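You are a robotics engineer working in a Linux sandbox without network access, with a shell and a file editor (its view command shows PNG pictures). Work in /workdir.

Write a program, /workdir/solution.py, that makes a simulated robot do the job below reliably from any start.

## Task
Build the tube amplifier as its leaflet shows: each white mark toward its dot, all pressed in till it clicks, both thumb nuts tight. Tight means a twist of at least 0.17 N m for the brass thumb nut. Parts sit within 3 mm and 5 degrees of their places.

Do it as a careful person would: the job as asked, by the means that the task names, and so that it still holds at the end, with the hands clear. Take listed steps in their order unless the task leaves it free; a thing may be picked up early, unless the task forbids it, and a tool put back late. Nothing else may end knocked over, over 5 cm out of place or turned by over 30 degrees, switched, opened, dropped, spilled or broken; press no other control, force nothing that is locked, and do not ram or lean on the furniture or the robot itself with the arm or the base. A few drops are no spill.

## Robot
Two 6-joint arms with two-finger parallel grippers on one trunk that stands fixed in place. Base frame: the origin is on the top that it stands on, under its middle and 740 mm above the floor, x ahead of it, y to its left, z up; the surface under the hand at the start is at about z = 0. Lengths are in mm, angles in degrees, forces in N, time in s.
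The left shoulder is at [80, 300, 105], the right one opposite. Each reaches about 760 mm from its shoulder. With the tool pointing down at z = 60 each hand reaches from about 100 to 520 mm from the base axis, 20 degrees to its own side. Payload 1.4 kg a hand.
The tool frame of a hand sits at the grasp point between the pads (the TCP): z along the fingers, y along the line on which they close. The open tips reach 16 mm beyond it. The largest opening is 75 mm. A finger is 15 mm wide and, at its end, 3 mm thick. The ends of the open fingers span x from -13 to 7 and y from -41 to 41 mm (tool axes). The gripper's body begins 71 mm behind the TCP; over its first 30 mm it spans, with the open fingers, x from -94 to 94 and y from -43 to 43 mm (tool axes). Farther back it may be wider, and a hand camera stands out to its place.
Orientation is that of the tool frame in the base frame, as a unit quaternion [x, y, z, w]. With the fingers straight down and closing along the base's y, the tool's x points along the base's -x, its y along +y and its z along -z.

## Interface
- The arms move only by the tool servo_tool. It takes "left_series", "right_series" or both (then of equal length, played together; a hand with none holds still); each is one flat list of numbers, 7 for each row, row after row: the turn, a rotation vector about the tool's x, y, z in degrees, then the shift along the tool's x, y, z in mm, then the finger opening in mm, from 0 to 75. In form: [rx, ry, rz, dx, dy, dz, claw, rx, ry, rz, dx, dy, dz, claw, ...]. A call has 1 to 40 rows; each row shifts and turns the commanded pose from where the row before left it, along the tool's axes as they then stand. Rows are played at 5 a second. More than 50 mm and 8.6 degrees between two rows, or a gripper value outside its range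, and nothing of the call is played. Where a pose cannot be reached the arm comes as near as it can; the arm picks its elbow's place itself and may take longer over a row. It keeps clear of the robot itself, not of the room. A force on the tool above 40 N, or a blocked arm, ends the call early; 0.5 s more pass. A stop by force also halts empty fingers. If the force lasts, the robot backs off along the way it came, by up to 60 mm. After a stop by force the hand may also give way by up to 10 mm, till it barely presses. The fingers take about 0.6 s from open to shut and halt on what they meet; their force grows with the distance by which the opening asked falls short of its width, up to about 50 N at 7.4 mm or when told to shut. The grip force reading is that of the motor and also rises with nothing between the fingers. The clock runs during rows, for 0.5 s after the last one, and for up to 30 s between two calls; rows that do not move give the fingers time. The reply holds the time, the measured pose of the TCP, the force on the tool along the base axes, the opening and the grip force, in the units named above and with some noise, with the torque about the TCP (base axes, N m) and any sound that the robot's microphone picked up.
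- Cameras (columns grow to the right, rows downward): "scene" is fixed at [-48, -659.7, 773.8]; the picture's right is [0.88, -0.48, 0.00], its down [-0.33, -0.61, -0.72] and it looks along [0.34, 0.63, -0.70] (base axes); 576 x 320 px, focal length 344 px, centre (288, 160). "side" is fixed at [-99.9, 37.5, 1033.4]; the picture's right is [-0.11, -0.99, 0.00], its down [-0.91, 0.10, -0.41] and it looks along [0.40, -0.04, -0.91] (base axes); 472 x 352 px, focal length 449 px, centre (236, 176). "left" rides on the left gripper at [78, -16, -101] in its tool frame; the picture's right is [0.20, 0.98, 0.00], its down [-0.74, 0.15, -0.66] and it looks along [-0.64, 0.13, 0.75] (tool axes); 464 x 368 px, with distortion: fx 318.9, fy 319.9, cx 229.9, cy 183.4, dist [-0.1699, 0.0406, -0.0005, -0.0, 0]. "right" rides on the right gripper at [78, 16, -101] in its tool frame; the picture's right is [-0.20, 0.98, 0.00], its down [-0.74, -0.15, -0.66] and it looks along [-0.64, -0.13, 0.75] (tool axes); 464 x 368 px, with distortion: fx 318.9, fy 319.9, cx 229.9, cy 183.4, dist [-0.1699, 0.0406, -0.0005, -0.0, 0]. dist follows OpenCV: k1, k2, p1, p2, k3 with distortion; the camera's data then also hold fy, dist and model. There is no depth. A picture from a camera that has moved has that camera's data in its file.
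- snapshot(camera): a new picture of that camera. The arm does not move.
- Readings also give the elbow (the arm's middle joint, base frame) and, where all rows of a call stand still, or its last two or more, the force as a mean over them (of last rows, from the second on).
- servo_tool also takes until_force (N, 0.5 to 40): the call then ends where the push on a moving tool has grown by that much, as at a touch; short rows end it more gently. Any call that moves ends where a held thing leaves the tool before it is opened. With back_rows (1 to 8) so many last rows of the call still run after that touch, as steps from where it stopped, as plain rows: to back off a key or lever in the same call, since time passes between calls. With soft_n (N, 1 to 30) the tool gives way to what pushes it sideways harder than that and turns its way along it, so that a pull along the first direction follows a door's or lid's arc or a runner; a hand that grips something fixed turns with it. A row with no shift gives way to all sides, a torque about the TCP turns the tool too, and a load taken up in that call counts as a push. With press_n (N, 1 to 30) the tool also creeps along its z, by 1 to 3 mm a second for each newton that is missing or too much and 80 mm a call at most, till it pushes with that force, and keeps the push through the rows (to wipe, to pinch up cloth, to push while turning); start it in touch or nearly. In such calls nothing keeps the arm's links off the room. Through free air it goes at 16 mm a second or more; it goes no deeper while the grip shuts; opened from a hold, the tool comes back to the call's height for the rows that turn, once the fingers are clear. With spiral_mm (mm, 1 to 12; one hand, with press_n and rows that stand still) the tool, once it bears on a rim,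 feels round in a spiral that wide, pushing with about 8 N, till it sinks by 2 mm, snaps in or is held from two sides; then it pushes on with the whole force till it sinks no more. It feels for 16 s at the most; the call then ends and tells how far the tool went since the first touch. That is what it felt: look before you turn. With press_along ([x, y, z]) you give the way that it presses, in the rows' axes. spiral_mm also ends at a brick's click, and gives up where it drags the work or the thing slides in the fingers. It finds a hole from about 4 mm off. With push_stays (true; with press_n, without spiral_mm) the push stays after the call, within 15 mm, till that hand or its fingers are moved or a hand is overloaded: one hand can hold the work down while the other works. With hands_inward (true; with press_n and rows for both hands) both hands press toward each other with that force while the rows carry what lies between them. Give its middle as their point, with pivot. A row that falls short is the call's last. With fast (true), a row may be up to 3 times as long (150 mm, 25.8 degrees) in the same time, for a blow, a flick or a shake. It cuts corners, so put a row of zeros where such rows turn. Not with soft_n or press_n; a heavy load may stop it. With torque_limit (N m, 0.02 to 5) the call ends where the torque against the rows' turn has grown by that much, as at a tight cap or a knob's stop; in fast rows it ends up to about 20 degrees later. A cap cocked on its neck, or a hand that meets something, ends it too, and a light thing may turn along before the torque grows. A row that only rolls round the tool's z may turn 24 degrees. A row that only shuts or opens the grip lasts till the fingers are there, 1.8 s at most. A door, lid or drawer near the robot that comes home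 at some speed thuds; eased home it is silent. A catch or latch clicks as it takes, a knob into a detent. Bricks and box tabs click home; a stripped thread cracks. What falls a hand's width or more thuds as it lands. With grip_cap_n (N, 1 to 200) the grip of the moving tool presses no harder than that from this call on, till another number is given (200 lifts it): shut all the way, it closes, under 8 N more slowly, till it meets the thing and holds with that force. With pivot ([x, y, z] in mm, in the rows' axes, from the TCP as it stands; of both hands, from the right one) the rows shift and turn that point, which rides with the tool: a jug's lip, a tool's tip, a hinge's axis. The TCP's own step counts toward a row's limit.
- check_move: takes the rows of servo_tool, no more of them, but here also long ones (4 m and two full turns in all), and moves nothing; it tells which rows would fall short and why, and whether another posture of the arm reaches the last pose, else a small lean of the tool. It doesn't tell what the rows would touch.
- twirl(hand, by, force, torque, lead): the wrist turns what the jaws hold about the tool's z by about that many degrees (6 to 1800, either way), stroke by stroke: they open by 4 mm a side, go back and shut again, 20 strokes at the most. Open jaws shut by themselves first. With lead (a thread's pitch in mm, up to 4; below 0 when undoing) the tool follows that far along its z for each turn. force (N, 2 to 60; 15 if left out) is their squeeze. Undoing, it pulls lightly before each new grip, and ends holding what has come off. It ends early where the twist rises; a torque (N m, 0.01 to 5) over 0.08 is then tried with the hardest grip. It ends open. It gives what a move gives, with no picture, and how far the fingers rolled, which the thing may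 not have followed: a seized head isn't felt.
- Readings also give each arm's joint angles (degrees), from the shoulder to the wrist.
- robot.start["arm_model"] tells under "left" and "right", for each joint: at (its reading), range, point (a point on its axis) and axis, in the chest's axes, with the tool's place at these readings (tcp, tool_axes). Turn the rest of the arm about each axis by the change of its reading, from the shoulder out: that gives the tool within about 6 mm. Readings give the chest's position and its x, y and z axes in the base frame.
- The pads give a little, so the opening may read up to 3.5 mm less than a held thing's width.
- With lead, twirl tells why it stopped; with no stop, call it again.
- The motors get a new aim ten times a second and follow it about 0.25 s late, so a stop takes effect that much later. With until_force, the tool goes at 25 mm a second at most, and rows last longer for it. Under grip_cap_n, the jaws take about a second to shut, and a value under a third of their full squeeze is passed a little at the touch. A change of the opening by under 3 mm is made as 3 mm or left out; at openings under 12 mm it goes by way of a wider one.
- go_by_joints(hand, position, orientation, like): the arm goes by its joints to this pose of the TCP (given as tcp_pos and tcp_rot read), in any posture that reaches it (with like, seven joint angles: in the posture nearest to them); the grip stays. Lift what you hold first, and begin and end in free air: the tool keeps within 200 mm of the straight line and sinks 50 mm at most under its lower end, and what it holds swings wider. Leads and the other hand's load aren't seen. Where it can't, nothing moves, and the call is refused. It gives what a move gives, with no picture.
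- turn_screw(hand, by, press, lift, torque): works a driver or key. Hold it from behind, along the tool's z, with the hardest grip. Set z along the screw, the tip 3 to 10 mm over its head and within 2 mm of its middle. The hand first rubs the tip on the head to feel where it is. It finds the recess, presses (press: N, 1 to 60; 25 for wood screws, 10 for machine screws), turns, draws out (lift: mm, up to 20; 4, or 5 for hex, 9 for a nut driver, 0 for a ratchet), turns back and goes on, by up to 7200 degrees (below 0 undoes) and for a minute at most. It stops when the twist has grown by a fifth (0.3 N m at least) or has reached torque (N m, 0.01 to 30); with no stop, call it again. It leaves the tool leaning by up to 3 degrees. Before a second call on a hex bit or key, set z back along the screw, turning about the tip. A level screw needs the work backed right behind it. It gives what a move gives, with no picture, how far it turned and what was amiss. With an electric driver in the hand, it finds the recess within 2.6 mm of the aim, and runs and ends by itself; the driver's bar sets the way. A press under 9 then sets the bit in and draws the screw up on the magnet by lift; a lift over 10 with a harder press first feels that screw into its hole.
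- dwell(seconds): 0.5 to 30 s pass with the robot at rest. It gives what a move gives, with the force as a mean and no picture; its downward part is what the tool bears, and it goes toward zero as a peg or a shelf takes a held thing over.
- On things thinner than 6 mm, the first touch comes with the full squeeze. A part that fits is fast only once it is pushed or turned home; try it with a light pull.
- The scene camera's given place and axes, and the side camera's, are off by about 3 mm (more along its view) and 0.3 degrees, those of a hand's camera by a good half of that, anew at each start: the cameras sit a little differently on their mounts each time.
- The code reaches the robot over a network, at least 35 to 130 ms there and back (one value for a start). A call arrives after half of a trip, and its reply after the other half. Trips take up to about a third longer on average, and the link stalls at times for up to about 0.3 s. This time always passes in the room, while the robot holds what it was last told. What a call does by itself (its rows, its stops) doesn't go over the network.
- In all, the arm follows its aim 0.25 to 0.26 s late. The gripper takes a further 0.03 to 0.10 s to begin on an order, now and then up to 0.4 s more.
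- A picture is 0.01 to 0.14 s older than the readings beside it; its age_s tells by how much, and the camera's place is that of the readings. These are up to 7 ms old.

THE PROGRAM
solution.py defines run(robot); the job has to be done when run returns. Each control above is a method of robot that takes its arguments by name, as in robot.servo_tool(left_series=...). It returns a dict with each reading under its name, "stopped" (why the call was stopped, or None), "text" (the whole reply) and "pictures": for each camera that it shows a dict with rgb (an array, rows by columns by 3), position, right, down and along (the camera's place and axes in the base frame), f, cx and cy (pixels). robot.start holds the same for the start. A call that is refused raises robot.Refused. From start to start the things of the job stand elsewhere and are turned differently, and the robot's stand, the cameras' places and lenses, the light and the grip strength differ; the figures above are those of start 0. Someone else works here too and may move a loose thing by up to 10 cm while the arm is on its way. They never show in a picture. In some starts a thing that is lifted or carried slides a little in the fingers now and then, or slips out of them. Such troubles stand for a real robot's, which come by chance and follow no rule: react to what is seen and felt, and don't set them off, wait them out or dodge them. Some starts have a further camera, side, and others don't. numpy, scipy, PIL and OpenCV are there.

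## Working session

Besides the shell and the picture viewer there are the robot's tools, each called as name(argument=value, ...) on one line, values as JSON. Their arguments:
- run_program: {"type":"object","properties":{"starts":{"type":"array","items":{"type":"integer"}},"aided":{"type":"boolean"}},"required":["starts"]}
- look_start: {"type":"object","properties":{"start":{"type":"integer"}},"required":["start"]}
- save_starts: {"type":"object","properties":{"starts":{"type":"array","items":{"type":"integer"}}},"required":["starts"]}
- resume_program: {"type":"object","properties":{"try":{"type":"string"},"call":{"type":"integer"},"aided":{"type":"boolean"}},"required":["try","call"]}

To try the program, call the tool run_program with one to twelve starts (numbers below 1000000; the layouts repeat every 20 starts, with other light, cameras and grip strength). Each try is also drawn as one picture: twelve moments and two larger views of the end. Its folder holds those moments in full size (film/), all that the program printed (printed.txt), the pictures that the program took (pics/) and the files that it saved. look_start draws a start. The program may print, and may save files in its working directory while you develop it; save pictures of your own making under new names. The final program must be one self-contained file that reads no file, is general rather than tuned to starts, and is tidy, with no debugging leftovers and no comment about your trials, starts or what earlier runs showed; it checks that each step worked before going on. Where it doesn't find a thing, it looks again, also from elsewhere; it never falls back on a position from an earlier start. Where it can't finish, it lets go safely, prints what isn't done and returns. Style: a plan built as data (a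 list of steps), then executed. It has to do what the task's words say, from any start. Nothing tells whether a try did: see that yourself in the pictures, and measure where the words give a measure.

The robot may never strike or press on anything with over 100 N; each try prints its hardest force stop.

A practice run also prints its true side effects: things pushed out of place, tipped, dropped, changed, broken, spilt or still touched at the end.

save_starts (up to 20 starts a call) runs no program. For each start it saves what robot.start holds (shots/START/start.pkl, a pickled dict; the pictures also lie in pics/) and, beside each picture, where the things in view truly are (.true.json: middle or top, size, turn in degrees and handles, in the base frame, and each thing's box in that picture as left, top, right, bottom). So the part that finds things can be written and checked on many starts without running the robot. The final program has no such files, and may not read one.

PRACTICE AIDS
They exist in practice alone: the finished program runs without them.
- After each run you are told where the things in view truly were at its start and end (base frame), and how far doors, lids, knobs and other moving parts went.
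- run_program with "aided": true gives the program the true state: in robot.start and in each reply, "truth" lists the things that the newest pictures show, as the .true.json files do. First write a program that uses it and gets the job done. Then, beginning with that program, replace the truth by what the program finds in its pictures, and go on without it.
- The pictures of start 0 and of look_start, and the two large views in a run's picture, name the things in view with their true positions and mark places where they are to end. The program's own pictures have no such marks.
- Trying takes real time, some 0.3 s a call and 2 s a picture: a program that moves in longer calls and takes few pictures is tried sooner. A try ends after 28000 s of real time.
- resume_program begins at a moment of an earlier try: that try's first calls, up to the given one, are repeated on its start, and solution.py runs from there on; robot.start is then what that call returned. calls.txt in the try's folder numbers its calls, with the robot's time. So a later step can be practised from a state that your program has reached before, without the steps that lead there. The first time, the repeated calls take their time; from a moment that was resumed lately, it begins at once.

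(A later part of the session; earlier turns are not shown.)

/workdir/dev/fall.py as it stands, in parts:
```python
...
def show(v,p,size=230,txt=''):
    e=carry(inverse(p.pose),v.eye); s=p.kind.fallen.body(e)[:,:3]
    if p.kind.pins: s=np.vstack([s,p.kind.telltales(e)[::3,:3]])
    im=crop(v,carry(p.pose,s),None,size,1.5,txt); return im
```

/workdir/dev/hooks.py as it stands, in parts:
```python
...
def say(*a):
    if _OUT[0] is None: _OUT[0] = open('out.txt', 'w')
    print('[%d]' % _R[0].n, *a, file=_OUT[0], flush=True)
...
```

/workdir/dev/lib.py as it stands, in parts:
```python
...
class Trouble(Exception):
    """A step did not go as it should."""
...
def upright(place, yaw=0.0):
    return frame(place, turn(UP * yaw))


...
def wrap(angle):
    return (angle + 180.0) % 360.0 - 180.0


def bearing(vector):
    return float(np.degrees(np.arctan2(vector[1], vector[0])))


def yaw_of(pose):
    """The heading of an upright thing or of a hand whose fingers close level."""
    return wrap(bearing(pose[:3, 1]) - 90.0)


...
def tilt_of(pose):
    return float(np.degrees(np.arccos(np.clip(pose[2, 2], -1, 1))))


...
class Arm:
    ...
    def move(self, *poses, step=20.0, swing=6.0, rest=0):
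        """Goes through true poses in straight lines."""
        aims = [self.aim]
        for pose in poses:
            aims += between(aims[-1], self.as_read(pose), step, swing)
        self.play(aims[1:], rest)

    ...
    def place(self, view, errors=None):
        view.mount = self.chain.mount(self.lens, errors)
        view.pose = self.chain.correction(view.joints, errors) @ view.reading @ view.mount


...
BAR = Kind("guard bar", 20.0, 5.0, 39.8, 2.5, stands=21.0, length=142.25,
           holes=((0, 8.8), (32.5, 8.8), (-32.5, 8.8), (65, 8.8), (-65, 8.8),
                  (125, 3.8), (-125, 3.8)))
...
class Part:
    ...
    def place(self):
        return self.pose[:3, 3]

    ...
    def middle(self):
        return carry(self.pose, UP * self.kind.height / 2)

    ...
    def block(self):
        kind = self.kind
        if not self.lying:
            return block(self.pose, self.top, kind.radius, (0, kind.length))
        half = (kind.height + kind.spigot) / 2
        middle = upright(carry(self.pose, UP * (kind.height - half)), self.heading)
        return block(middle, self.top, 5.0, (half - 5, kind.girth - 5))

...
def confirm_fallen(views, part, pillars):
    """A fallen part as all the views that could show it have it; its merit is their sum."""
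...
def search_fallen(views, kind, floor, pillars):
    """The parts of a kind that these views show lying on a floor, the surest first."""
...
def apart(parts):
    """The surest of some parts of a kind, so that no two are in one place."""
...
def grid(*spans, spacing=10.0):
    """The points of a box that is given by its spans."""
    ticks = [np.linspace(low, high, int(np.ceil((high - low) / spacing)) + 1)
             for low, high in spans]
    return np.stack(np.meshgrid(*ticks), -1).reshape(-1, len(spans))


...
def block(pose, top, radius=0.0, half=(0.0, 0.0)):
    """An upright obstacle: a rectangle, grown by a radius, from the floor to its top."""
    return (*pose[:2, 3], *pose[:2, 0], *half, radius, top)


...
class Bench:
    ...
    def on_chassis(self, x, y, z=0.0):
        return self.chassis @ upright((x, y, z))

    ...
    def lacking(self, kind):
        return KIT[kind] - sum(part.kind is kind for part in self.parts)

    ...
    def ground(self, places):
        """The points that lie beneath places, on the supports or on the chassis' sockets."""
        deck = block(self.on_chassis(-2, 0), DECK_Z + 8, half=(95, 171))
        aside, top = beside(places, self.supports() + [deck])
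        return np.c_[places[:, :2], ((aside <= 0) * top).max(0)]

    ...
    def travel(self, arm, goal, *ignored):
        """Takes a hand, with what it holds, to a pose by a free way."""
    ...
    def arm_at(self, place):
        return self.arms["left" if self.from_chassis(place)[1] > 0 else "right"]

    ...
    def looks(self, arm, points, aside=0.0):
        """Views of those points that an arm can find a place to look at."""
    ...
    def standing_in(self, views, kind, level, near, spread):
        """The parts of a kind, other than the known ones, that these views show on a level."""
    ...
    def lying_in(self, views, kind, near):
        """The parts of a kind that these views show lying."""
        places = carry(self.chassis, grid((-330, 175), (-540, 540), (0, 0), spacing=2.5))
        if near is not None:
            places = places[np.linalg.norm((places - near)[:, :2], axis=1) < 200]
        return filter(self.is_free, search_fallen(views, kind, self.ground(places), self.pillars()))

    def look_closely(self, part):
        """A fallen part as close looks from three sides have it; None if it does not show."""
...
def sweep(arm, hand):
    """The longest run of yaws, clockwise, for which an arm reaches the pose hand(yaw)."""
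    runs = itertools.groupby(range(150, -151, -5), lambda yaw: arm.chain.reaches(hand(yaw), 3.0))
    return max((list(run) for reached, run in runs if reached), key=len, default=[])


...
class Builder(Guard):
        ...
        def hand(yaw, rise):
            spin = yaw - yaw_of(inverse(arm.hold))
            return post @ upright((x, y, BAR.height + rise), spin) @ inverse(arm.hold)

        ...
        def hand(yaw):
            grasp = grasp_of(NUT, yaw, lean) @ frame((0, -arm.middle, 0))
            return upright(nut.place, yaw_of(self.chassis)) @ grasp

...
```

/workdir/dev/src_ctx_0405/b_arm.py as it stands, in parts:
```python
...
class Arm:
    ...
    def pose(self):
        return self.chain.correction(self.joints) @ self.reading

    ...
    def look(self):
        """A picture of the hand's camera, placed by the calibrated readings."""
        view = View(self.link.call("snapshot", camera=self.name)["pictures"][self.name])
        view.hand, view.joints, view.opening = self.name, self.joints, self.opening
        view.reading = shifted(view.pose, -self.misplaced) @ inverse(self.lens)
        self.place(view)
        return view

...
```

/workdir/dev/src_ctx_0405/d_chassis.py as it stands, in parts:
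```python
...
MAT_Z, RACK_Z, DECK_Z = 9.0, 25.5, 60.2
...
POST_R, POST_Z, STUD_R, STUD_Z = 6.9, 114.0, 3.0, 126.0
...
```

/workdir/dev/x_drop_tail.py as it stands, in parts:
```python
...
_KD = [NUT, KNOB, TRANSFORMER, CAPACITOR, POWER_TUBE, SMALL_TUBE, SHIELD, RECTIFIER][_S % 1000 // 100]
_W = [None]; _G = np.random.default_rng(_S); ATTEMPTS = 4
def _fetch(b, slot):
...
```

View /workdir/v/a.png

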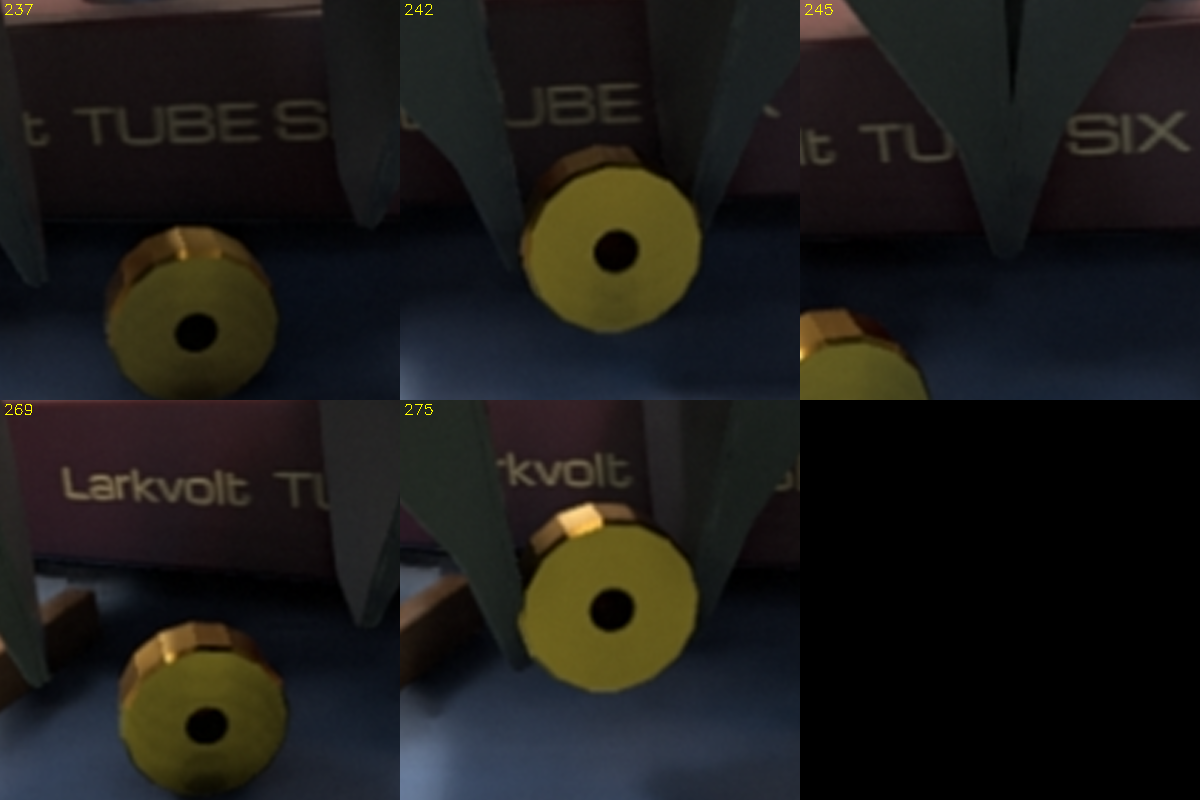

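```bash
cd /workdir; ./p <<'E'
cut('g_bench','    def look_closely','    def survey','''    def look_closely(self, part):
        """A fallen part as close looks from three sides have it; None if it does not show."""
        kind, pillars = part.kind, self.pillars(part)
        along = part.heading - yaw_of(self.chassis) if part.lying and not part.overturned else 0
        views = [view for aside in (0, 50, -50) for view in self.looks(
            self.arm_at(part.middle), [part.middle], wrap(2 * (along + aside)) / 2)]
        floor = self.ground(part.middle + grid((-25, 25), (-25, 25), (0, 0), spacing=2.5))
        seen = [confirm_fallen(views, guess, pillars) for guess in (part, part.reversed)]
        seen += search_fallen(views, kind, floor, pillars)[:1]
        say('NOTE fallen', kind.name, len(views), [(other.middle.round().tolist(), round(bearing(other.pose[:3, 2])), round(tilt_of(other.pose)), round(float(other.merit), 2)) for other in [part] + seen])
        seen = max(seen, key=lambda other: other.merit)
        if seen.merit <= 0.17 * len(views) or not (seen.lying or kind.solids):
            return None
        if not seen.lying:
            return Part(kind, upright(self.ground(seen.middle[None])[0])) if part.lying else part
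        return seen

    def take_stock(self, views, kind, anyhow, near=None):
        """Adds the lacking parts of a kind that these views show as laid out, or else anyhow.

        A squat part looks much the same when it is upside down, so it gets a close look.
        """
        found = [replace(part, merit=part.merit - 0.1 * (level != kind.stands))
                 for level in (kind.levels if anyhow else [kind.stands])
                 for part in self.standing_in(views, kind, level, near, 4 if anyhow else 7)]
        if anyhow and kind is not BAR:
            found += [replace(part, merit=part.merit - 0.35)
                      for part in self.lying_in(views, kind, near)]
        found = sorted(apart(found), key=lambda part: -part.merit - 0.35 * part.lying)
        say('  stock', kind.name, [(part.middle.round().tolist(), round(tilt_of(part.pose)), round(float(part.merit), 2)) for part in found[:4]])
        for part in found[:self.lacking(kind) + 3]:
            if self.lacking(kind) and part.merit > (-0.34 if part.lying else 0.2):
                doubtful = part.lying or anyhow and kind.solids
                self.parts += filter(None, [self.look_closely(part) if doubtful else part])

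''')
sub('h_hands','''        kind, tilt = part.kind, tilt_of(seen.pose)
''','''        if not seen.lying:
            part.pose = seen.pose
            return
        kind, tilt = part.kind, tilt_of(seen.pose)
''')
sub('z_run','ATTEMPTS = 8','ATTEMPTS = 12')
E
cat src/b_arm.py | sed -n 1,255p
```

```text
# ---------------------------------------------------------------- the arms

class Chain:
    """The kinematics of one arm, with a model of how its readings err."""

    # Joint offsets, sag of the three pitch joints, shift and turn of the base and of the camera.
    SPREAD = np.repeat([0.7, 3.0, 0.7, 3.0, 0.7, 1.8, 0.2], 3)
    # The joints' springs in N m per radian.
    STIFFNESS = np.array([85.0, 85.0, 85.0, 11.0, 11.0, 11.0])
    # Points in the left hand's tool frame, and how far they have to stay from its own upper arm.
    BUMPERS = np.array([(77, -20, -129, 80), (78, 0, -101, 80), (0, 0, 0, 80), (-40, 0, -65, 129)])

    def __init__(self, model, chest):
        self.used = [i for i, axis in enumerate(model["axis"]) if any(axis)]
        self.home = np.array(model["at"])[self.used]
        self.limits = np.array(model["range"])[self.used]
        self.points = carry(chest, np.array(model["point"])[self.used])
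        axes = np.array(model["axis"])[self.used] @ chest[:3, :3].T
        self.axes = axes / np.linalg.norm(axes, axis=1, keepdims=True)
        tool_axes = Rotation.from_matrix(np.array(model["tool_axes"]).T).as_matrix()
        self.tool = chest @ frame(model["tcp"], tool_axes)
        self.home_jacobian = self.forward(self.home)[1]
        self.side = np.sign(self.points[0, 1])
        self.errors = np.zeros(len(self.SPREAD))
        self.berth = 0.0

    def forward(self, joints):
        """The tool's pose, its Jacobian and the joints' places."""
        rotation, shift, points, axes = np.eye(3), np.zeros(3), [], []
        for point, axis, angle in zip(self.points, self.axes, joints - self.home):
            points.append(rotation @ point + shift)
            axes.append(rotation @ axis)
            rotation = rotation @ turn(axis * angle)
            shift = points[-1] - rotation @ point
        pose = frame(shift, rotation) @ self.tool
        axes, points = np.array(axes), np.array(points)
        return pose, np.vstack([np.radians(np.cross(axes, pose[:3, 3] - points)).T, axes.T]), points

    def solve(self, pose):
        """Joint angles for a pose, whatever their limits, or None."""
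        joints = self.home
        for _ in range(30):
            reached, jacobian, _ = self.forward(joints)
            miss = gap(reached, pose)
            if np.abs(miss).max() < 0.02:
                return self.home + wrap(joints - self.home)
            step = np.linalg.solve(jacobian.T @ jacobian + 1e-3 * np.eye(6), jacobian.T @ miss)
            joints = joints + step * min(1.0, 20.0 / np.abs(step).max())
        return None

    def margin(self, joints):
        return min((joints - self.limits[:, 0]).min(), (self.limits[:, 1] - joints).min())

    def offsets(self, jacobian, errors):
        offsets = errors[:6].copy()
        offsets[1:4] += errors[6:9] * (self.home_jacobian - jacobian)[2, 1:4] / np.radians(300.0)
        return offsets

    def footing(self, errors):
        """The base's displacement, given that the TCP is read about right at the start."""
        drift = self.home_jacobian[:3] @ errors[:6]
        return nudged(frame(self.tool[:3, 3]), errors[9:15]) @ frame(-self.tool[:3, 3] - drift)

    def correction(self, joints, errors=None):
        """The transform that takes a read pose to the true one."""
        errors = self.errors if errors is None else errors
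        read, jacobian, _ = self.forward(joints)
        true = self.forward(joints + self.offsets(jacobian, errors))[0]
        return self.footing(errors) @ true @ inverse(read)

    def mount(self, nominal, errors=None):
        """The camera's pose in the tool's frame."""
        return nudged(nominal, (self.errors if errors is None else errors)[15:])

    def joints_for(self, pose):
        """What the joints read when the tool truly is at this pose, or None."""
        joints = self.solve(inverse(self.footing(self.errors)) @ pose)
        if joints is None:
            return None
        return joints - self.offsets(self.forward(joints)[1], self.errors)

    def reaches(self, pose, margin=2.5):
        """Whether the joints allow the pose, as read and in truth, and the hand clears its arm."""
        joints, true = self.joints_for(pose), self.solve(pose)
        if joints is None or true is None:
            return False
        if self.margin(joints) < margin or self.margin(true) < margin - 1.5:
            return False
        read, _, (_, shoulder, elbow, *_) = self.forward(joints)
        upper_arm = np.vstack([np.linspace(shoulder - 100 * UP, shoulder, 4),
                               np.linspace(shoulder, elbow, 10)])
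        hand = carry(read, self.BUMPERS[:, :3] * [1, self.side, 1])
        room = np.linalg.norm(upper_arm[:, None] - hand, axis=2) - self.BUMPERS[:, 3]
        return room.min() > self.berth

    def wound(self, joints, lever, force):
        """How far a force, at a lever from the TCP, winds the joints' springs."""
        jacobian = self.forward(joints + self.errors[:6])[1]
        torque = np.degrees(jacobian[:3]).T @ force + jacobian[3:].T @ np.cross(lever, force)
        return np.degrees(torque / 1000 / self.STIFFNESS)

    def loaded(self, aim, lever, force):
        """The aim that makes the hand, resting at aim, push with just this force."""
        joints = self.solve(aim)
        if joints is None:
            raise Trouble("a pose is out of reach")
        wound = self.forward(joints + self.wound(joints, lever, force))[0]
        return wound @ inverse(self.forward(joints)[0]) @ aim


class Link:
    """The robot, its newest reply and what it has heard."""

    def __init__(self, robot):
        self.robot, self.reply, self.sounds = robot, robot.start, []

    def call(self, control, **arguments):
        reply = getattr(self.robot, control)(**arguments)
        self.sounds += [line for line in reply["text"].splitlines() if line.startswith("heard")]
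        return reply

    def play(self, aims, rest=0, **options):
        """Sends the commanded poses of one or both arms as rows, which count in tenths."""
        count = max(map(len, aims.values())) + rest
        for first in range(0, count, 40):
            series = {}
            for arm, poses in aims.items():
                rows = []
                for index in range(first, min(first + 40, count)):
                    step = inverse(arm.aim) @ poses[index] if index < len(poses) else np.eye(4)
                    row = np.round([*angles(step[:3, :3]), *step[:3, 3], arm.claw], 1)
                    arm.aim = arm.aim @ frame(row[3:6], turn(row[:3]))
                    rows += row.tolist()
                series[arm.name + "_series"] = rows
            try:
                self.reply = self.call("servo_tool", **series, **options)
                short = [line for line in self.reply["text"].splitlines() if "out of reach" in line]
                stopped = self.reply["stopped"] or " ".join(short)
            except self.robot.Refused as refusal:
                stopped = str(refusal)
            if stopped:
                for arm in aims:
                    arm.aim = arm.reading
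                    if "robot's body" in stopped:
                        arm.chain.berth = min(16.0, arm.chain.berth + 8.0)
                raise Stopped(stopped)

    def heard(self, sound):
        return any(sound in line for line in self.sounds)


class Arm:
    """Moves one hand through true poses."""

    OPEN = 75.0

    def __init__(self, link, name):
        self.link, self.name, start = link, name, link.robot.start
        chest = frame(start["chest position"], np.array(start["chest axes"]).T)
        self.chain = Chain(start["arm_model"][name], chest)
        self.base, self.side = self.chain.points[0], self.chain.side
        self.rest = np.array([260.0, self.base[1], 210.0])
        self.aim = self.reading
        self.claw = self.OPEN
        # The camera's given place is off by a shift that stays the same in the base frame.
        camera = picture_pose(start["pictures"][name])
        self.lens = frame((78, -16 * self.side, -101), (inverse(self.reading) @ camera)[:3, :3])
        self.misplaced = (camera - self.reading @ self.lens)[:3, 3]
        # The part in the hand, its pose there as last seen, and as it was taken.
        self.part = self.hold = self.taken = None
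        # Where along the tool's y the camera sees the fingers meet.
        self.middle = 0.0

    def read(self, quantity):
        return np.array(self.link.reply["%s_%s" % (self.name, quantity)], float)

    @property
    def reading(self):
        return frame(self.read("tcp_pos"), Rotation.from_quat(self.read("tcp_rot")).as_matrix())

    @property
    def joints(self):
        return self.read("joint angles")[self.chain.used]

    @property
    def pose(self):
        return self.chain.correction(self.joints) @ self.reading

    @property
    def opening(self):
        return float(self.read("opening"))

    @property
    def parked(self):
        return np.linalg.norm(self.pose[:3, 3] - self.rest) < 30

    @property
    def lag(self):
        """How far the hand is from where it is told to be."""
        return float(np.linalg.norm(gap(self.reading, self.aim)[:3]))

    def as_read(self, pose):
        joints = self.chain.joints_for(pose)
        if joints is None:
            raise Trouble("a pose is out of the %s arm's reach" % self.name)
        return inverse(self.chain.correction(joints)) @ pose

    def play(self, aims, rest=0, **options):
        self.link.play({self: aims}, rest, **options)

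    def move(self, *poses, step=20.0, swing=6.0, rest=0):
        """Goes through true poses in straight lines."""
        aims = [self.aim]
        for pose in poses:
            aims += between(aims[-1], self.as_read(pose), step, swing)
        self.play(aims[1:], rest)

    def nudge(self, change, step=20.0, rest=0):
        """Shifts and turns the commanded pose."""
        change = np.r_[change, np.zeros(6 - len(change))]
        self.play(between(self.aim, nudged(self.aim, change), step, 6.0), rest)

    def settle(self, pose, within=0.8, tries=5):
        """Works against the joints' friction till the hand is at the pose."""
        for _ in range(tries):
            miss = gap(self.pose, pose)
            there = np.linalg.norm(miss[:3]) < within and np.linalg.norm(miss[3:]) < 0.8
            if there or self.lag > 18:
                break
            self.nudge(miss * [0.8, 0.8, 0.6, 0.6, 0.6, 0.6])

    def gives(self):
        """Whether what the hand holds follows a light pull upward."""
        low = self.pose[2, 3]
        self.nudge(UP * (9 + max(0.0, self.reading[2, 3] - self.aim[2, 3])), step=4)
        say('  pulled', round(self.pose[2, 3] - low, 1), self.read('contact_force'))
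        return self.pose[2, 3] - low > 2.5

    def fingers(self, opening, rest=2, **options):
        self.claw = float(np.clip(opening, 0.0, self.OPEN))
        self.play([], rest, **options)

    def look(self):
        """A picture of the hand's camera, placed by the calibrated readings."""
        view = View(self.link.call("snapshot", camera=self.name)["pictures"][self.name])
        view.hand, view.joints, view.opening = self.name, self.joints, self.opening
        view.reading = shifted(view.pose, -self.misplaced) @ inverse(self.lens)
        self.place(view)
        return view

    def place(self, view, errors=None):
        view.mount = self.chain.mount(self.lens, errors)
        view.pose = self.chain.correction(view.joints, errors) @ view.reading @ view.mount
```

```bash
cd /workdir; ./p <<'E'
sub('j_nuts','''        post, x, y = self.on_chassis(*slot.place, POST_Z), 0, 0
        yaws = sweep(arm, lambda yaw: hand(yaw, 16))
        if len(yaws) < 8:
            raise Trouble("the %s hand has no room to turn the nut" % arm.name)
        self.travel(arm, hand(yaws[3], 25))
''','''        post, x, y = self.on_chassis(*slot.place, POST_Z), 0, 0
        self.travel(arm, hand(stroke_of(arm, lambda yaw: hand(yaw, 16))[3], 25))
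''')
sub('j_nuts','''                arm.move(hand(yaws[0], rise), step=6)
''','''                yaws = stroke_of(arm, lambda yaw: hand(yaw, 16))
                arm.move(hand(yaws[0], rise), step=6)
''')
sub('j_nuts','''        yaws, frictions, snug = sweep(arm, hand), [0.05], False
        if len(yaws) < 8:
            raise Trouble("the %s hand has no room to turn the nut" % arm.name)
''','''        yaws, frictions, snug = stroke_of(arm, hand), [0.05], False
''')
sub('j_nuts','''def turning_lean(arm''','''def stroke_of(arm, hand):
    """The yaws of a stroke that is long enough to turn a nut with."""
    yaws = sweep(arm, hand)
    if len(yaws) < 8:
        raise Trouble("the %s hand has no room to turn the nut" % arm.name)
    return yaws


def turning_lean(arm''')
sub('e_parts','''    def resting(self, tilt):''','''    def level_near(self, height):
        return min(self.levels, key=lambda level: abs(level - height))

    def resting(self, tilt):''')
sub('h_hands','''        levels = [planned[2, 3]] if part.lying else kind.levels
        lowest = min(levels, key=lambda level: abs(level - planned[2, 3])) - 2.0
''','''        lowest = (planned[2, 3] if part.lying else kind.level_near(planned[2, 3])) - 2.0
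''')
sub('g_bench','''        if not seen.lying:
            return Part(kind, upright(self.ground(seen.middle[None])[0])) if part.lying else part
        return seen
''','''        if part.lying and not seen.lying:
            return Part(kind, upright([*seen.middle[:2], kind.level_near(seen.place[2])]))
        return seen if seen.lying else part
''')
sub('g_bench','''        spot = self.on_chassis
        blocks''','''        spot = self.on_chassis
        astray = any(part.place[2] > DECK_Z - 4 and not part.fitted for part in ignored)
        blocks''')
sub('g_bench','block(spot(-2, 0), DECK_Z + 4, half=(97, 173)),','block(spot(-2, 0), DECK_Z + (-1 if astray else 4), half=(97, 173)),')
E
sed -n 1,30p src/d_chassis.py; grep -n "things(" src/*.py; cat src/z_run.py dev/x_drop_tail.py > dev/x_drop.py; sed -i 's/ATTEMPTS = 4/ATTEMPTS = 6/' dev/x_drop_tail.py dev/x_drop.py; ./build.sh dev/x_drop.py
```

```text
# ---------------------------------------------------------------- the chassis

# The kit's measures. The chassis' frame lies on its top at the middle socket, x to the rear.
MAT_Z, RACK_Z, DECK_Z = 9.0, 25.5, 60.2
DOTS = np.array([(32, 115, 0), (39, 40, 0), (39, -40, 0), (32, -115, 0), (-21, 65, 0), (-21, 0, 0),
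                 (-21, -65, 0), (-42.5, 125, 0), (-42.5, -125, 0)], float)
SOCKETS = [(60, 115), (60, 40), (60, -40), (60, -115), (0, 65), (0, 0), (0, -65)]
COLLARS = [(-61.5, 56), (-61.5, 0), (-61.5, -56)]
SHAFTS = [(-63.3, 125), (-63.3, -125)]
POSTS = [(0, 125), (0, -125)]
SOCKET_R, SOCKET_Z = 16.75, 14.6
FLANGE_R, FLANGE_Z, COLLAR_R, COLLAR_Z = 16.0, 6.75, 11.35, 18.85
SHAFT_R, SHAFT_Z = 2.8, 15.3
POST_R, POST_Z, STUD_R, STUD_Z = 6.9, 114.0, 3.0, 126.0


def chassis_outline(eye, covered=()):
    """The edges of the sockets, collars and posts; covered names those that hold a part."""
    shapes = []
    for socket in SOCKETS:
        shapes += [near_rim(eye, np.r_[socket, 0], SOCKET_R, 70),
                   flanks(eye, np.array(socket), SOCKET_R, 2, SOCKET_Z - 2)]
        if socket not in covered:
            shapes.append(far_rim(eye, np.r_[socket, SOCKET_Z], SOCKET_R))
    for collar in COLLARS:
        shapes.append(near_rim(eye, np.r_[collar, FLANGE_Z], FLANGE_R, 100))
        if collar not in covered:
            shapes.append(arc(np.r_[collar, COLLAR_Z], COLLAR_R))
    shapes += [flanks(eye, np.array(post), POST_R, 8, POST_Z - 5, 8) for post in POSTS]
    return np.vstack(shapes)
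src/g_bench.py:46:    def things(self, *ignored):
src/g_bench.py:84:        return self.things(*ignored) + self.racks() + [floor]
src/g_bench.py:207:        aside, top = beside(middle, self.things(part))
src/h_hands.py:128:        kind, blocks = part.kind, self.things(part, *self.beneath(home)) + self.racks()
src/h_hands.py:155:        kind, others = part.kind, self.things(part)
src/h_hands.py:178:        kind, blocks, poses = part.kind, self.things(part) + self.racks(), []
src/h_hands.py:193:        kind, blocks = part.kind, self.things(part)
src/h_hands.py:215:        kind, blocks, ways = part.kind, self.things(part), []
src/h_hands.py:236:            blocks = self.things(way.part)
src/h_hands.py:501:        others = self.things(*self.beneath(home))
src/h_hands.py:560:        others, choices = self.things(part, *self.beneath(part.pose)), []
```

run_program(starts=[5004,5005,5006,5007,5108,5209,5210,5411])

```text
start 5004: the program ran to its end; ended at 875 s after 391 calls; force stops 0; side effects: none; picture: runs/051_start5004/film.png
truly, at the start (base frame, mm): amplifier chassis middle [350.0, -27.0, 97.0], turned -89.0 degrees; guard bar middle [198.0, -29.0, 24.0], turned -89.0 degrees; output transformer middle [409.0, 352.0, 47.0], turned -72.0 degrees; can capacitor middle [411.0, 277.0, 49.0], turned -86.0 degrees; red-based power tube middle [412.0, 202.0, 58.0], turned -100.0 degrees; control knob middle [254.0, 350.0, 20.0], turned -114.0 degrees; output transformer middle [420.0, -329.0, 47.0], turned -67.0 degrees; can capacitor middle [421.0, -404.0, 49.0], turned -81.0 degrees; red-based power tube middle [418.0, -254.0, 58.0], turned -95.0 degrees; control knob middle [266.0, -406.0, 20.0], turned -109.0 degrees; black-based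 rectifier tube middle [343.0, -255.0, 64.0], turned -62.0 degrees; small tube middle [337.0, 201.0, 37.0], turned -76.0 degrees; tube shield middle [256.0, 275.0, 36.0], turned -90.0 degrees; small tube middle [336.0, 276.0, 37.0], turned -104.0 degrees; tube shield middle [265.0, -331.0, 36.0], turned -118.0 degrees; small tube middle [345.0, -330.0, 37.0], turned -71.0 degrees
truly, at the end (base frame, mm): amplifier chassis middle [350.0, -27.0, 97.0], turned -89.0 degrees; guard bar middle [352.0, -26.0, 177.0], turned -89.0 degrees; output transformer middle [409.0, 352.0, 47.0], turned -72.0 degrees; can capacitor middle [411.0, 277.0, 49.0], turned -86.0 degrees; red-based power tube middle [412.0, 202.0, 58.0], turned -100.0 degrees; control knob middle [254.0, 350.0, 20.0], turned -114.0 degrees; output transformer middle [420.0, -329.0, 47.0], turned -67.0 degrees; can capacitor middle [421.0, -404.0, 49.0], turned -81.0 degrees; red-based power tube middle [418.0, -254.0, 58.0], turned -95.0 degrees; control knob middle [266.0, -406.0, 20.0], turned -109.0 degrees; black-based rectifier tube middle [343.0, -255.0, 64.0], turned -62.0 degrees; small tube middle [337.0, 201.0, 37.0], turned -76.0 degrees; tube shield middle [256.0, 275.0, 36.0], turned -90.0 degrees; small tube middle [336.0, 276.0, 37.0], turned -104.0 degrees; tube shield middle [270.0, -330.0, 36.0], turned -117.0 degrees; small tube middle [345.0, -330.0, 37.0], turned -71.0 degrees
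fetch 4: the thumb nut is not where it was

start 5005: the program ran to its end; ended at 1049 s after 480 calls; force stops 0; side effects: none; picture: runs/051_start5005/film.png
truly, at the start (base frame, mm): amplifier chassis middle [359.0, -33.0, 97.0], turned -91.0 degrees; guard bar middle [207.0, -30.0, 24.0], turned -91.0 degrees; output transformer middle [434.0, 343.0, 47.0], turned -74.0 degrees; can capacitor middle [432.0, 268.0, 49.0], turned -88.0 degrees; red-based power tube middle [430.0, 193.0, 58.0], turned -102.0 degrees; control knob middle [279.0, 347.0, 20.0], turned -116.0 degrees; output transformer middle [417.0, -338.0, 47.0], turned -69.0 degrees; can capacitor middle [415.0, -413.0, 49.0], turned -83.0 degrees; red-based power tube middle [418.0, -263.0, 58.0], turned -97.0 degrees; control knob middle [260.0, -409.0, 20.0], turned -111.0 degrees; black-based rectifier tube middle [343.0, -261.0, 64.0], turned -64.0 degrees; small tube middle [355.0, 195.0, 37.0], turned -78.0 degrees; tube shield middle [277.0, 272.0, 36.0], turned -92.0 degrees; small tube middle [357.0, 270.0, 37.0], turned -106.0 degrees; tube shield middle [262.0, -334.0, 36.0], turned -120.0 degrees; small tube middle [342.0, -336.0, 37.0], turned -73.0 degrees
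truly, at the end (base frame, mm): amplifier chassis middle [359.0, -33.0, 97.0], turned -91.0 degrees; guard bar middle [362.0, -34.0, 177.0], turned -92.0 degrees; output transformer middle [434.0, 343.0, 47.0], turned -74.0 degrees; can capacitor middle [432.0, 268.0, 49.0], turned -88.0 degrees; red-based power tube middle [430.0, 193.0, 58.0], turned -102.0 degrees; control knob middle [279.0, 347.0, 20.0], turned -116.0 degrees; output transformer middle [417.0, -338.0, 47.0], turned -69.0 degrees; can capacitor middle [415.0, -413.0, 49.0], turned -83.0 degrees; red-based power tube middle [418.0, -263.0, 58.0], turned -97.0 degrees; control knob middle [260.0, -409.0, 20.0], turned -111.0 degrees; black-based rectifier tube middle [343.0, -261.0, 64.0], turned -64.0 degrees; small tube middle [355.0, 195.0, 37.0], turned -78.0 degrees; tube shield middle [277.0, 272.0, 36.0], turned -92.0 degrees; small tube middle [357.0, 270.0, 37.0], turned -106.0 degrees; tube shield middle [262.0, -334.0, 36.0], turned -120.0 degrees; small tube middle [342.0, -336.0, 37.0], turned -73.0 degrees
fetch 3: there is no way to hold the fallen thumb nut
fetch 3: there is no way to hold the fallen thumb nut
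fetch 3: there is no way to hold the fallen thumb nut
fetch 3: there is no way to hold the fallen thumb nut
fetch 3: there is no way to hold the fallen thumb nut
fetch 3: there is no way to hold the fallen thumb nut

start 5006: the program ran to its end; ended at 3546 s after 1091 calls; force stops 0; side effects: none; picture: runs/051_start5006/film.png
truly, at the start (base frame, mm): amplifier chassis middle [355.0, -30.0, 97.0], turned -90.0 degrees; guard bar middle [203.0, -30.0, 24.0], turned -90.0 degrees; output transformer middle [420.0, 348.0, 47.0], turned -73.0 degrees; can capacitor middle [420.0, 273.0, 49.0], turned -87.0 degrees; red-based power tube middle [420.0, 198.0, 58.0], turned -101.0 degrees; control knob middle [265.0, 348.0, 20.0], turned -115.0 degrees; output transformer middle [420.0, -333.0, 47.0], turned -68.0 degrees; can capacitor middle [420.0, -408.0, 49.0], turned -82.0 degrees; red-based power tube middle [420.0, -258.0, 58.0], turned -96.0 degrees; control knob middle [265.0, -408.0, 20.0], turned -110.0 degrees; black-based rectifier tube middle [345.0, -258.0, 64.0], turned -63.0 degrees; small tube middle [345.0, 198.0, 37.0], turned -77.0 degrees; tube shield middle [265.0, 273.0, 36.0], turned -91.0 degrees; small tube middle [345.0, 273.0, 37.0], turned -105.0 degrees; tube shield middle [265.0, -333.0, 36.0], turned -119.0 degrees; small tube middle [345.0, -333.0, 37.0], turned -72.0 degrees
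truly, at the end (base frame, mm): amplifier chassis middle [355.0, -30.0, 97.0], turned -90.0 degrees; guard bar middle [357.0, -30.0, 177.0], turned -90.0 degrees; output transformer middle [420.0, 348.0, 47.0], turned -73.0 degrees; can capacitor middle [420.0, 273.0, 49.0], turned -87.0 degrees; red-based power tube middle [420.0, 198.0, 58.0], turned -101.0 degrees; control knob middle [265.0, 348.0, 20.0], turned -115.0 degrees; output transformer middle [420.0, -333.0, 47.0], turned -68.0 degrees; can capacitor middle [420.0, -408.0, 49.0], turned -82.0 degrees; red-based power tube middle [420.0, -258.0, 58.0], turned -96.0 degrees; control knob middle [265.0, -408.0, 20.0], turned -110.0 degrees; black-based rectifier tube middle [345.0, -258.0, 64.0], turned -63.0 degrees; small tube middle [345.0, 198.0, 37.0], turned -77.0 degrees; tube shield middle [265.0, 273.0, 36.0], turned -91.0 degrees; small tube middle [345.0, 273.0, 37.0], turned -105.0 degrees; tube shield middle [265.0, -333.0, 36.0], turned -119.0 degrees; small tube middle [345.0, -333.0, 37.0], turned -72.0 degrees
fetch 2: a thumb nut is not to be found
fetch 2: a thumb nut is not to be found
fetch 2: a thumb nut is not to be found
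fetch 2: a thumb nut is not to be found
fetch 2: a thumb nut is not to be found
fetch 2: a thumb nut is not to be found
fetch 3: there is no way to hold the thumb nut
fetch 3: there is no way to hold the thumb nut
fetch 3: there is no way to hold the thumb nut
fetch 3: there is no way to hold the thumb nut
fetch 3: there is no way to hold the thumb nut
fetch 3: there is no way to hold the thumb nut
fetch 4: there is no way to hold the thumb nut
fetch 4: there is no way to hold the thumb nut
fetch 4: there is no way to hold the thumb nut
fetch 4: there is no way to hold the thumb nut
fetch 4: there is no way to hold the thumb nut
fetch 4: there is no way to hold the thumb nut
fetch 5: there is no way to hold the thumb nut
fetch 5: there is no way to hold the thumb nut
fetch 5: there is no way to hold the thumb nut
fetch 5: there is no way to hold the thumb nut
fetch 5: there is no way to hold the thumb nut
fetch 5: there is no way to hold the thumb nut
fetch 6: there is no way to hold the thumb nut
fetch 6: there is no way to hold the thumb nut
fetch 6: there is no way to hold the thumb nut
fetch 6: there is no way to hold the thumb nut
fetch 6: there is no way to hold the thumb nut
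fetch 6: there is no way to hold the thumb nut

start 5007: the program ran to its end; ended at 2083 s after 832 calls; force stops 0; side effects: none; picture: runs/051_start5007/film.png
truly, at the start (base frame, mm): amplifier chassis middle [355.0, -30.0, 97.0], turned -90.0 degrees; guard bar middle [203.0, -30.0, 24.0], turned -90.0 degrees; output transformer middle [420.0, 348.0, 47.0], turned -73.0 degrees; can capacitor middle [420.0, 273.0, 49.0], turned -87.0 degrees; red-based power tube middle [420.0, 198.0, 58.0], turned -101.0 degrees; control knob middle [265.0, 348.0, 20.0], turned -115.0 degrees; output transformer middle [420.0, -333.0, 47.0], turned -68.0 degrees; can capacitor middle [420.0, -408.0, 49.0], turned -82.0 degrees; red-based power tube middle [420.0, -258.0, 58.0], turned -96.0 degrees; control knob middle [265.0, -408.0, 20.0], turned -110.0 degrees; black-based rectifier tube middle [345.0, -258.0, 64.0], turned -63.0 degrees; small tube middle [345.0, 198.0, 37.0], turned -77.0 degrees; tube shield middle [265.0, 273.0, 36.0], turned -91.0 degrees; small tube middle [345.0, 273.0, 37.0], turned -105.0 degrees; tube shield middle [265.0, -333.0, 36.0], turned -119.0 degrees; small tube middle [345.0, -333.0, 37.0], turned -72.0 degrees
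truly, at the end (base frame, mm): amplifier chassis middle [355.0, -30.0, 97.0], turned -90.0 degrees; guard bar middle [357.0, -29.0, 177.0], turned -90.0 degrees; output transformer middle [420.0, 348.0, 47.0], turned -73.0 degrees; can capacitor middle [420.0, 273.0, 49.0], turned -87.0 degrees; red-based power tube middle [420.0, 198.0, 58.0], turned -101.0 degrees; control knob middle [265.0, 348.0, 20.0], turned -115.0 degrees; output transformer middle [420.0, -333.0, 47.0], turned -68.0 degrees; can capacitor middle [420.0, -408.0, 49.0], turned -82.0 degrees; red-based power tube middle [420.0, -258.0, 58.0], turned -96.0 degrees; control knob middle [265.0, -408.0, 20.0], turned -110.0 degrees; black-based rectifier tube middle [345.0, -258.0, 64.0], turned -63.0 degrees; small tube middle [345.0, 198.0, 37.0], turned -77.0 degrees; tube shield middle [265.0, 273.0, 36.0], turned -91.0 degrees; small tube middle [345.0, 273.0, 37.0], turned -105.0 degrees; tube shield middle [265.0, -333.0, 36.0], turned -119.0 degrees; small tube middle [345.0, -333.0, 37.0], turned -72.0 degrees
fetch 1: a thumb nut is not to be found
fetch 1: a thumb nut is not to be found
fetch 1: a thumb nut is not to be found
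fetch 1: there is no way to hold the fallen thumb nut
fetch 1: there is no way to hold the fallen thumb nut
fetch 1: there is no way to hold the fallen thumb nut
fetch 5: there is no way to hold the fallen thumb nut
fetch 5: there is no way to hold the fallen thumb nut
fetch 5: there is no way to hold the fallen thumb nut
fetch 5: there is no way to hold the fallen thumb nut
fetch 5: there is no way to hold the fallen thumb nut
fetch 5: there is no way to hold the fallen thumb nut

start 5108: the program ran to its end; ended at 2047 s after 538 calls; force stops 0; side effects: none; picture: runs/051_start5108/film.png
truly, at the start (base frame, mm): amplifier chassis middle [355.0, -30.0, 97.0], turned -90.0 degrees; guard bar middle [203.0, -30.0, 24.0], turned -90.0 degrees; output transformer middle [420.0, 348.0, 47.0], turned -73.0 degrees; can capacitor middle [420.0, 273.0, 49.0], turned -87.0 degrees; red-based power tube middle [420.0, 198.0, 58.0], turned -101.0 degrees; control knob middle [265.0, 348.0, 20.0], turned -115.0 degrees; output transformer middle [420.0, -333.0, 47.0], turned -68.0 degrees; can capacitor middle [420.0, -408.0, 49.0], turned -82.0 degrees; red-based power tube middle [420.0, -258.0, 58.0], turned -96.0 degrees; control knob middle [265.0, -408.0, 20.0], turned -110.0 degrees; black-based rectifier tube middle [345.0, -258.0, 64.0], turned -63.0 degrees; small tube middle [345.0, 198.0, 37.0], turned -77.0 degrees; tube shield middle [265.0, 273.0, 36.0], turned -91.0 degrees; small tube middle [345.0, 273.0, 37.0], turned -105.0 degrees; tube shield middle [265.0, -333.0, 36.0], turned -119.0 degrees; small tube middle [345.0, -333.0, 37.0], turned -72.0 degrees
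truly, at the end (base frame, mm): amplifier chassis middle [355.0, -30.0, 97.0], turned -90.0 degrees; guard bar middle [203.0, -30.0, 24.0], turned -90.0 degrees; output transformer middle [420.0, 348.0, 47.0], turned -73.0 degrees; can capacitor middle [420.0, 273.0, 49.0], turned -87.0 degrees; red-based power tube middle [420.0, 198.0, 58.0], turned -101.0 degrees; control knob middle [265.0, 348.0, 20.0], turned -115.0 degrees; output transformer middle [420.0, -333.0, 47.0], turned -68.0 degrees; can capacitor middle [420.0, -408.0, 49.0], turned -82.0 degrees; red-based power tube middle [420.0, -258.0, 58.0], turned -96.0 degrees; control knob middle [234.0, -388.0, 22.0], turned -66.0 degrees; black-based rectifier tube middle [345.0, -258.0, 64.0], turned -63.0 degrees; small tube middle [345.0, 198.0, 37.0], turned -77.0 degrees; tube shield middle [265.0, 273.0, 36.0], turned -91.0 degrees; small tube middle [345.0, 273.0, 37.0], turned -105.0 degrees; tube shield middle [263.0, -349.0, 23.0], turned 178.0 degrees; small tube middle [345.0, -333.0, 37.0], turned -72.0 degrees
fetch 2: the knob is not where it was
fetch 2: the fallen knob is not where it was
fetch 2: the shield is not where it was
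fetch 2: there is no way to hold the fallen knob
fetch 2: the fallen knob is not where it was
fetch 2: there is no way to hold the fallen knob
fetch 3: there is no way to hold the knob
fetch 3: there is no way to hold the knob
fetch 3: there is no way to hold the knob
fetch 3: there is no way to hold the knob
fetch 3: there is no way to hold the knob
fetch 3: there is no way to hold the knob
fetch 4: there is no way to hold the knob
fetch 4: there is no way to hold the knob
fetch 4: there is no way to hold the knob
fetch 4: there is no way to hold the knob
fetch 4: there is no way to hold the knob
fetch 4: there is no way to hold the knob
fetch 5: there is no way to hold the knob
fetch 5: there is no way to hold the knob
fetch 5: there is no way to hold the knob
fetch 5: there is no way to hold the knob
fetch 5: there is no way to hold the knob
fetch 5: there is no way to hold the knob
fetch 6: there is no way to hold the knob
fetch 6: there is no way to hold the knob
fetch 6: there is no way to hold the knob
fetch 6: there is no way to hold the knob
fetch 6: there is no way to hold the knob
fetch 6: there is no way to hold the knob

start 5209: the program ran to its end; ended at 1681 s after 677 calls; force stops 0; side effects: none; picture: runs/051_start5209/film.png
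truly, at the start (base frame, mm): amplifier chassis middle [346.0, -14.0, 97.0], turned -89.0 degrees; guard bar middle [194.0, -18.0, 24.0], turned -89.0 degrees; output transformer middle [401.0, 365.0, 47.0], turned -72.0 degrees; can capacitor middle [403.0, 290.0, 49.0], turned -86.0 degrees; red-based power tube middle [405.0, 215.0, 58.0], turned -100.0 degrees; control knob middle [247.0, 361.0, 20.0], turned -114.0 degrees; output transformer middle [419.0, -316.0, 47.0], turned -67.0 degrees; can capacitor middle [421.0, -391.0, 49.0], turned -81.0 degrees; red-based power tube middle [417.0, -241.0, 58.0], turned -95.0 degrees; control knob middle [266.0, -394.0, 20.0], turned -109.0 degrees; black-based rectifier tube middle [342.0, -243.0, 64.0], turned -62.0 degrees; small tube middle [330.0, 213.0, 37.0], turned -76.0 degrees; tube shield middle [248.0, 286.0, 36.0], turned -90.0 degrees; small tube middle [328.0, 288.0, 37.0], turned -104.0 degrees; tube shield middle [264.0, -319.0, 36.0], turned -118.0 degrees; small tube middle [344.0, -317.0, 37.0], turned -71.0 degrees
truly, at the end (base frame, mm): amplifier chassis middle [346.0, -14.0, 97.0], turned -89.0 degrees; guard bar middle [194.0, -18.0, 24.0], turned -89.0 degrees; output transformer middle [401.0, 365.0, 47.0], turned -72.0 degrees; can capacitor middle [403.0, 290.0, 49.0], turned -86.0 degrees; red-based power tube middle [405.0, 215.0, 58.0], turned -100.0 degrees; control knob middle [247.0, 361.0, 20.0], turned -114.0 degrees; output transformer middle [517.0, -328.0, 36.0], turned -104.0 degrees; can capacitor middle [421.0, -391.0, 49.0], turned -81.0 degrees; red-based power tube middle [366.0, -216.0, 41.0], turned -116.0 degrees; control knob middle [266.0, -394.0, 20.0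], turned -109.0 degrees; black-based rectifier tube middle [118.0, 27.0, 53.0], turned -88.0 degrees; small tube middle [330.0, 213.0, 37.0], turned -76.0 degrees; tube shield middle [248.0, 286.0, 36.0], turned -90.0 degrees; small tube middle [328.0, 288.0, 37.0], turned -104.0 degrees; tube shield middle [263.0, -319.0, 36.0], turned -118.0 degrees; small tube middle [348.0, -315.0, 37.0], turned -79.0 degrees
fetch 1: the power tube is not where it was
fetch 2: the transformer is not where it was
fetch 3: there is no way to hold the fallen transformer
fetch 3: there is no way to hold the fallen transformer
fetch 3: the fallen transformer is not where it was
fetch 3: the fallen transformer is not where it was
fetch 3: the transformer is not where it was
fetch 3: the fallen transformer is not where it was
fetch 4: there is no way to hold the transformer
fetch 4: there is no way to hold the transformer
fetch 4: there is no way to hold the transformer
fetch 4: there is no way to hold the transformer
fetch 4: there is no way to hold the transformer
fetch 4: there is no way to hold the transformer
fetch 5: there is no way to hold the transformer
fetch 5: there is no way to hold the transformer
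fetch 5: there is no way to hold the transformer
fetch 5: there is no way to hold the transformer
fetch 5: there is no way to hold the transformer
fetch 5: there is no way to hold the transformer
fetch 6: there is no way to hold the transformer
fetch 6: there is no way to hold the transformer
fetch 6: there is no way to hold the transformer
fetch 6: there is no way to hold the transformer
fetch 6: there is no way to hold the transformer
fetch 6: there is no way to hold the transformer

start 5210: the program ran to its end; ended at 1168 s after 620 calls; force stops 0; side effects: tube trafo0 is still touched; picture: runs/051_start5210/film.png
truly, at the start (base frame, mm): amplifier chassis middle [341.0, -14.0, 97.0], turned -87.0 degrees; guard bar middle [190.0, -22.0, 24.0], turned -87.0 degrees; output transformer middle [385.0, 367.0, 47.0], turned -70.0 degrees; can capacitor middle [389.0, 292.0, 49.0], turned -84.0 degrees; red-based power tube middle [393.0, 217.0, 58.0], turned -98.0 degrees; control knob middle [230.0, 358.0, 20.0], turned -112.0 degrees; output transformer middle [423.0, -313.0, 47.0], turned -65.0 degrees; can capacitor middle [428.0, -388.0, 49.0], turned -79.0 degrees; red-based power tube middle [419.0, -238.0, 58.0], turned -93.0 degrees; control knob middle [273.0, -396.0, 20.0], turned -107.0 degrees; black-based rectifier tube middle [344.0, -242.0, 64.0], turned -60.0 degrees; small tube middle [319.0, 213.0, 37.0], turned -74.0 degrees; tube shield middle [234.0, 284.0, 36.0], turned -88.0 degrees; small tube middle [314.0, 288.0, 37.0], turned -102.0 degrees; tube shield middle [269.0, -321.0, 36.0], turned -116.0 degrees; small tube middle [348.0, -317.0, 37.0], turned -69.0 degrees
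truly, at the end (base frame, mm): amplifier chassis middle [341.0, -14.0, 97.0], turned -87.0 degrees; guard bar middle [190.0, -22.0, 24.0], turned -87.0 degrees; output transformer middle [277.0, 297.0, 50.0], turned -66.0 degrees; can capacitor middle [389.0, 292.0, 49.0], turned -84.0 degrees; red-based power tube middle [393.0, 217.0, 58.0], turned -98.0 degrees; output transformer middle [423.0, -313.0, 47.0], turned -65.0 degrees; can capacitor middle [428.0, -388.0, 49.0], turned -79.0 degrees; red-based power tube middle [419.0, -238.0, 58.0], turned -93.0 degrees; control knob middle [273.0, -396.0, 20.0], turned -107.0 degrees; black-based rectifier tube middle [344.0, -242.0, 64.0], turned -60.0 degrees; small tube middle [319.0, 213.0, 37.0], turned -74.0 degrees; tube shield middle [196.0, 282.0, 36.0], turned -88.0 degrees; small tube middle [228.0, 321.0, 19.0], turned 127.0 degrees; tube shield middle [269.0, -321.0, 36.0], turned -116.0 degrees; small tube middle [348.0, -317.0, 37.0], turned -69.0 degrees; tube shield middle [239.0, 209.0, 36.0], turned -83.0 degrees
fetch 2: a knob is not where it was
fetch 2: a knob is not where it was
fetch 2: a shield is not where it was
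fetch 2: the transformer can't be set down
fetch 2: the transformer is not where it was
fetch 2: the transformer can't be set down
fetch 3: the transformer can't be set down

start 5411: the program ran to its end; ended at 2569 s after 908 calls; force stops 0; side effects: none; picture: runs/051_start5411/film.png
truly, at the start (base frame, mm): amplifier chassis middle [350.0, -29.0, 97.0], turned -90.0 degrees; guard bar middle [198.0, -29.0, 24.0], turned -90.0 degrees; output transformer middle [414.0, 349.0, 47.0], turned -73.0 degrees; can capacitor middle [414.0, 274.0, 49.0], turned -87.0 degrees; red-based power tube middle [414.0, 199.0, 58.0], turned -101.0 degrees; control knob middle [259.0, 349.0, 20.0], turned -115.0 degrees; output transformer middle [416.0, -332.0, 47.0], turned -68.0 degrees; can capacitor middle [416.0, -407.0, 49.0], turned -82.0 degrees; red-based power tube middle [415.0, -257.0, 58.0], turned -96.0 degrees; control knob middle [261.0, -407.0, 20.0], turned -110.0 degrees; black-based rectifier tube middle [340.0, -257.0, 64.0], turned -63.0 degrees; small tube middle [339.0, 199.0, 37.0], turned -77.0 degrees; tube shield middle [259.0, 274.0, 36.0], turned -91.0 degrees; small tube middle [339.0, 274.0, 37.0], turned -105.0 degrees; tube shield middle [261.0, -332.0, 36.0], turned -119.0 degrees; small tube middle [341.0, -332.0, 37.0], turned -72.0 degrees
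truly, at the end (base frame, mm): amplifier chassis middle [350.0, -29.0, 97.0], turned -90.0 degrees; guard bar middle [198.0, -29.0, 24.0], turned -90.0 degrees; output transformer middle [414.0, 349.0, 47.0], turned -73.0 degrees; can capacitor middle [414.0, 274.0, 49.0], turned -87.0 degrees; red-based power tube middle [518.0, 10.0, 16.0], turned 167.0 degrees; control knob middle [259.0, 349.0, 20.0], turned -115.0 degrees; output transformer middle [416.0, -332.0, 47.0], turned -68.0 degrees; can capacitor middle [416.0, -407.0, 49.0], turned -82.0 degrees; red-based power tube middle [464.0, -228.0, 32.0], turned 25.0 degrees; control knob middle [261.0, -407.0, 20.0], turned -110.0 degrees; black-based rectifier tube middle [340.0, -257.0, 64.0], turned -63.0 degrees; small tube middle [339.0, 199.0, 37.0], turned -77.0 degrees; tube shield middle [259.0, 274.0, 36.0], turned -91.0 degrees; small tube middle [339.0, 274.0, 37.0], turned -105.0 degrees; tube shield middle [261.0, -332.0, 36.0], turned -119.0 degrees; small tube middle [341.0, -332.0, 37.0], turned -72.0 degrees
fetch 1: a power tube is not to be found
fetch 1: a power tube is not to be found
fetch 1: a power tube is not to be found
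fetch 1: a power tube is not to be found
fetch 1: a power tube is not to be found
fetch 1: a power tube is not to be found
fetch 3: there is no way to hold the fallen power tube
fetch 3: there is no way to hold the fallen power tube
fetch 3: there is no way to hold the fallen power tube
fetch 3: there is no way to hold the fallen power tube
fetch 3: there is no way to hold the fallen power tube
fetch 3: there is no way to hold the fallen power tube
```

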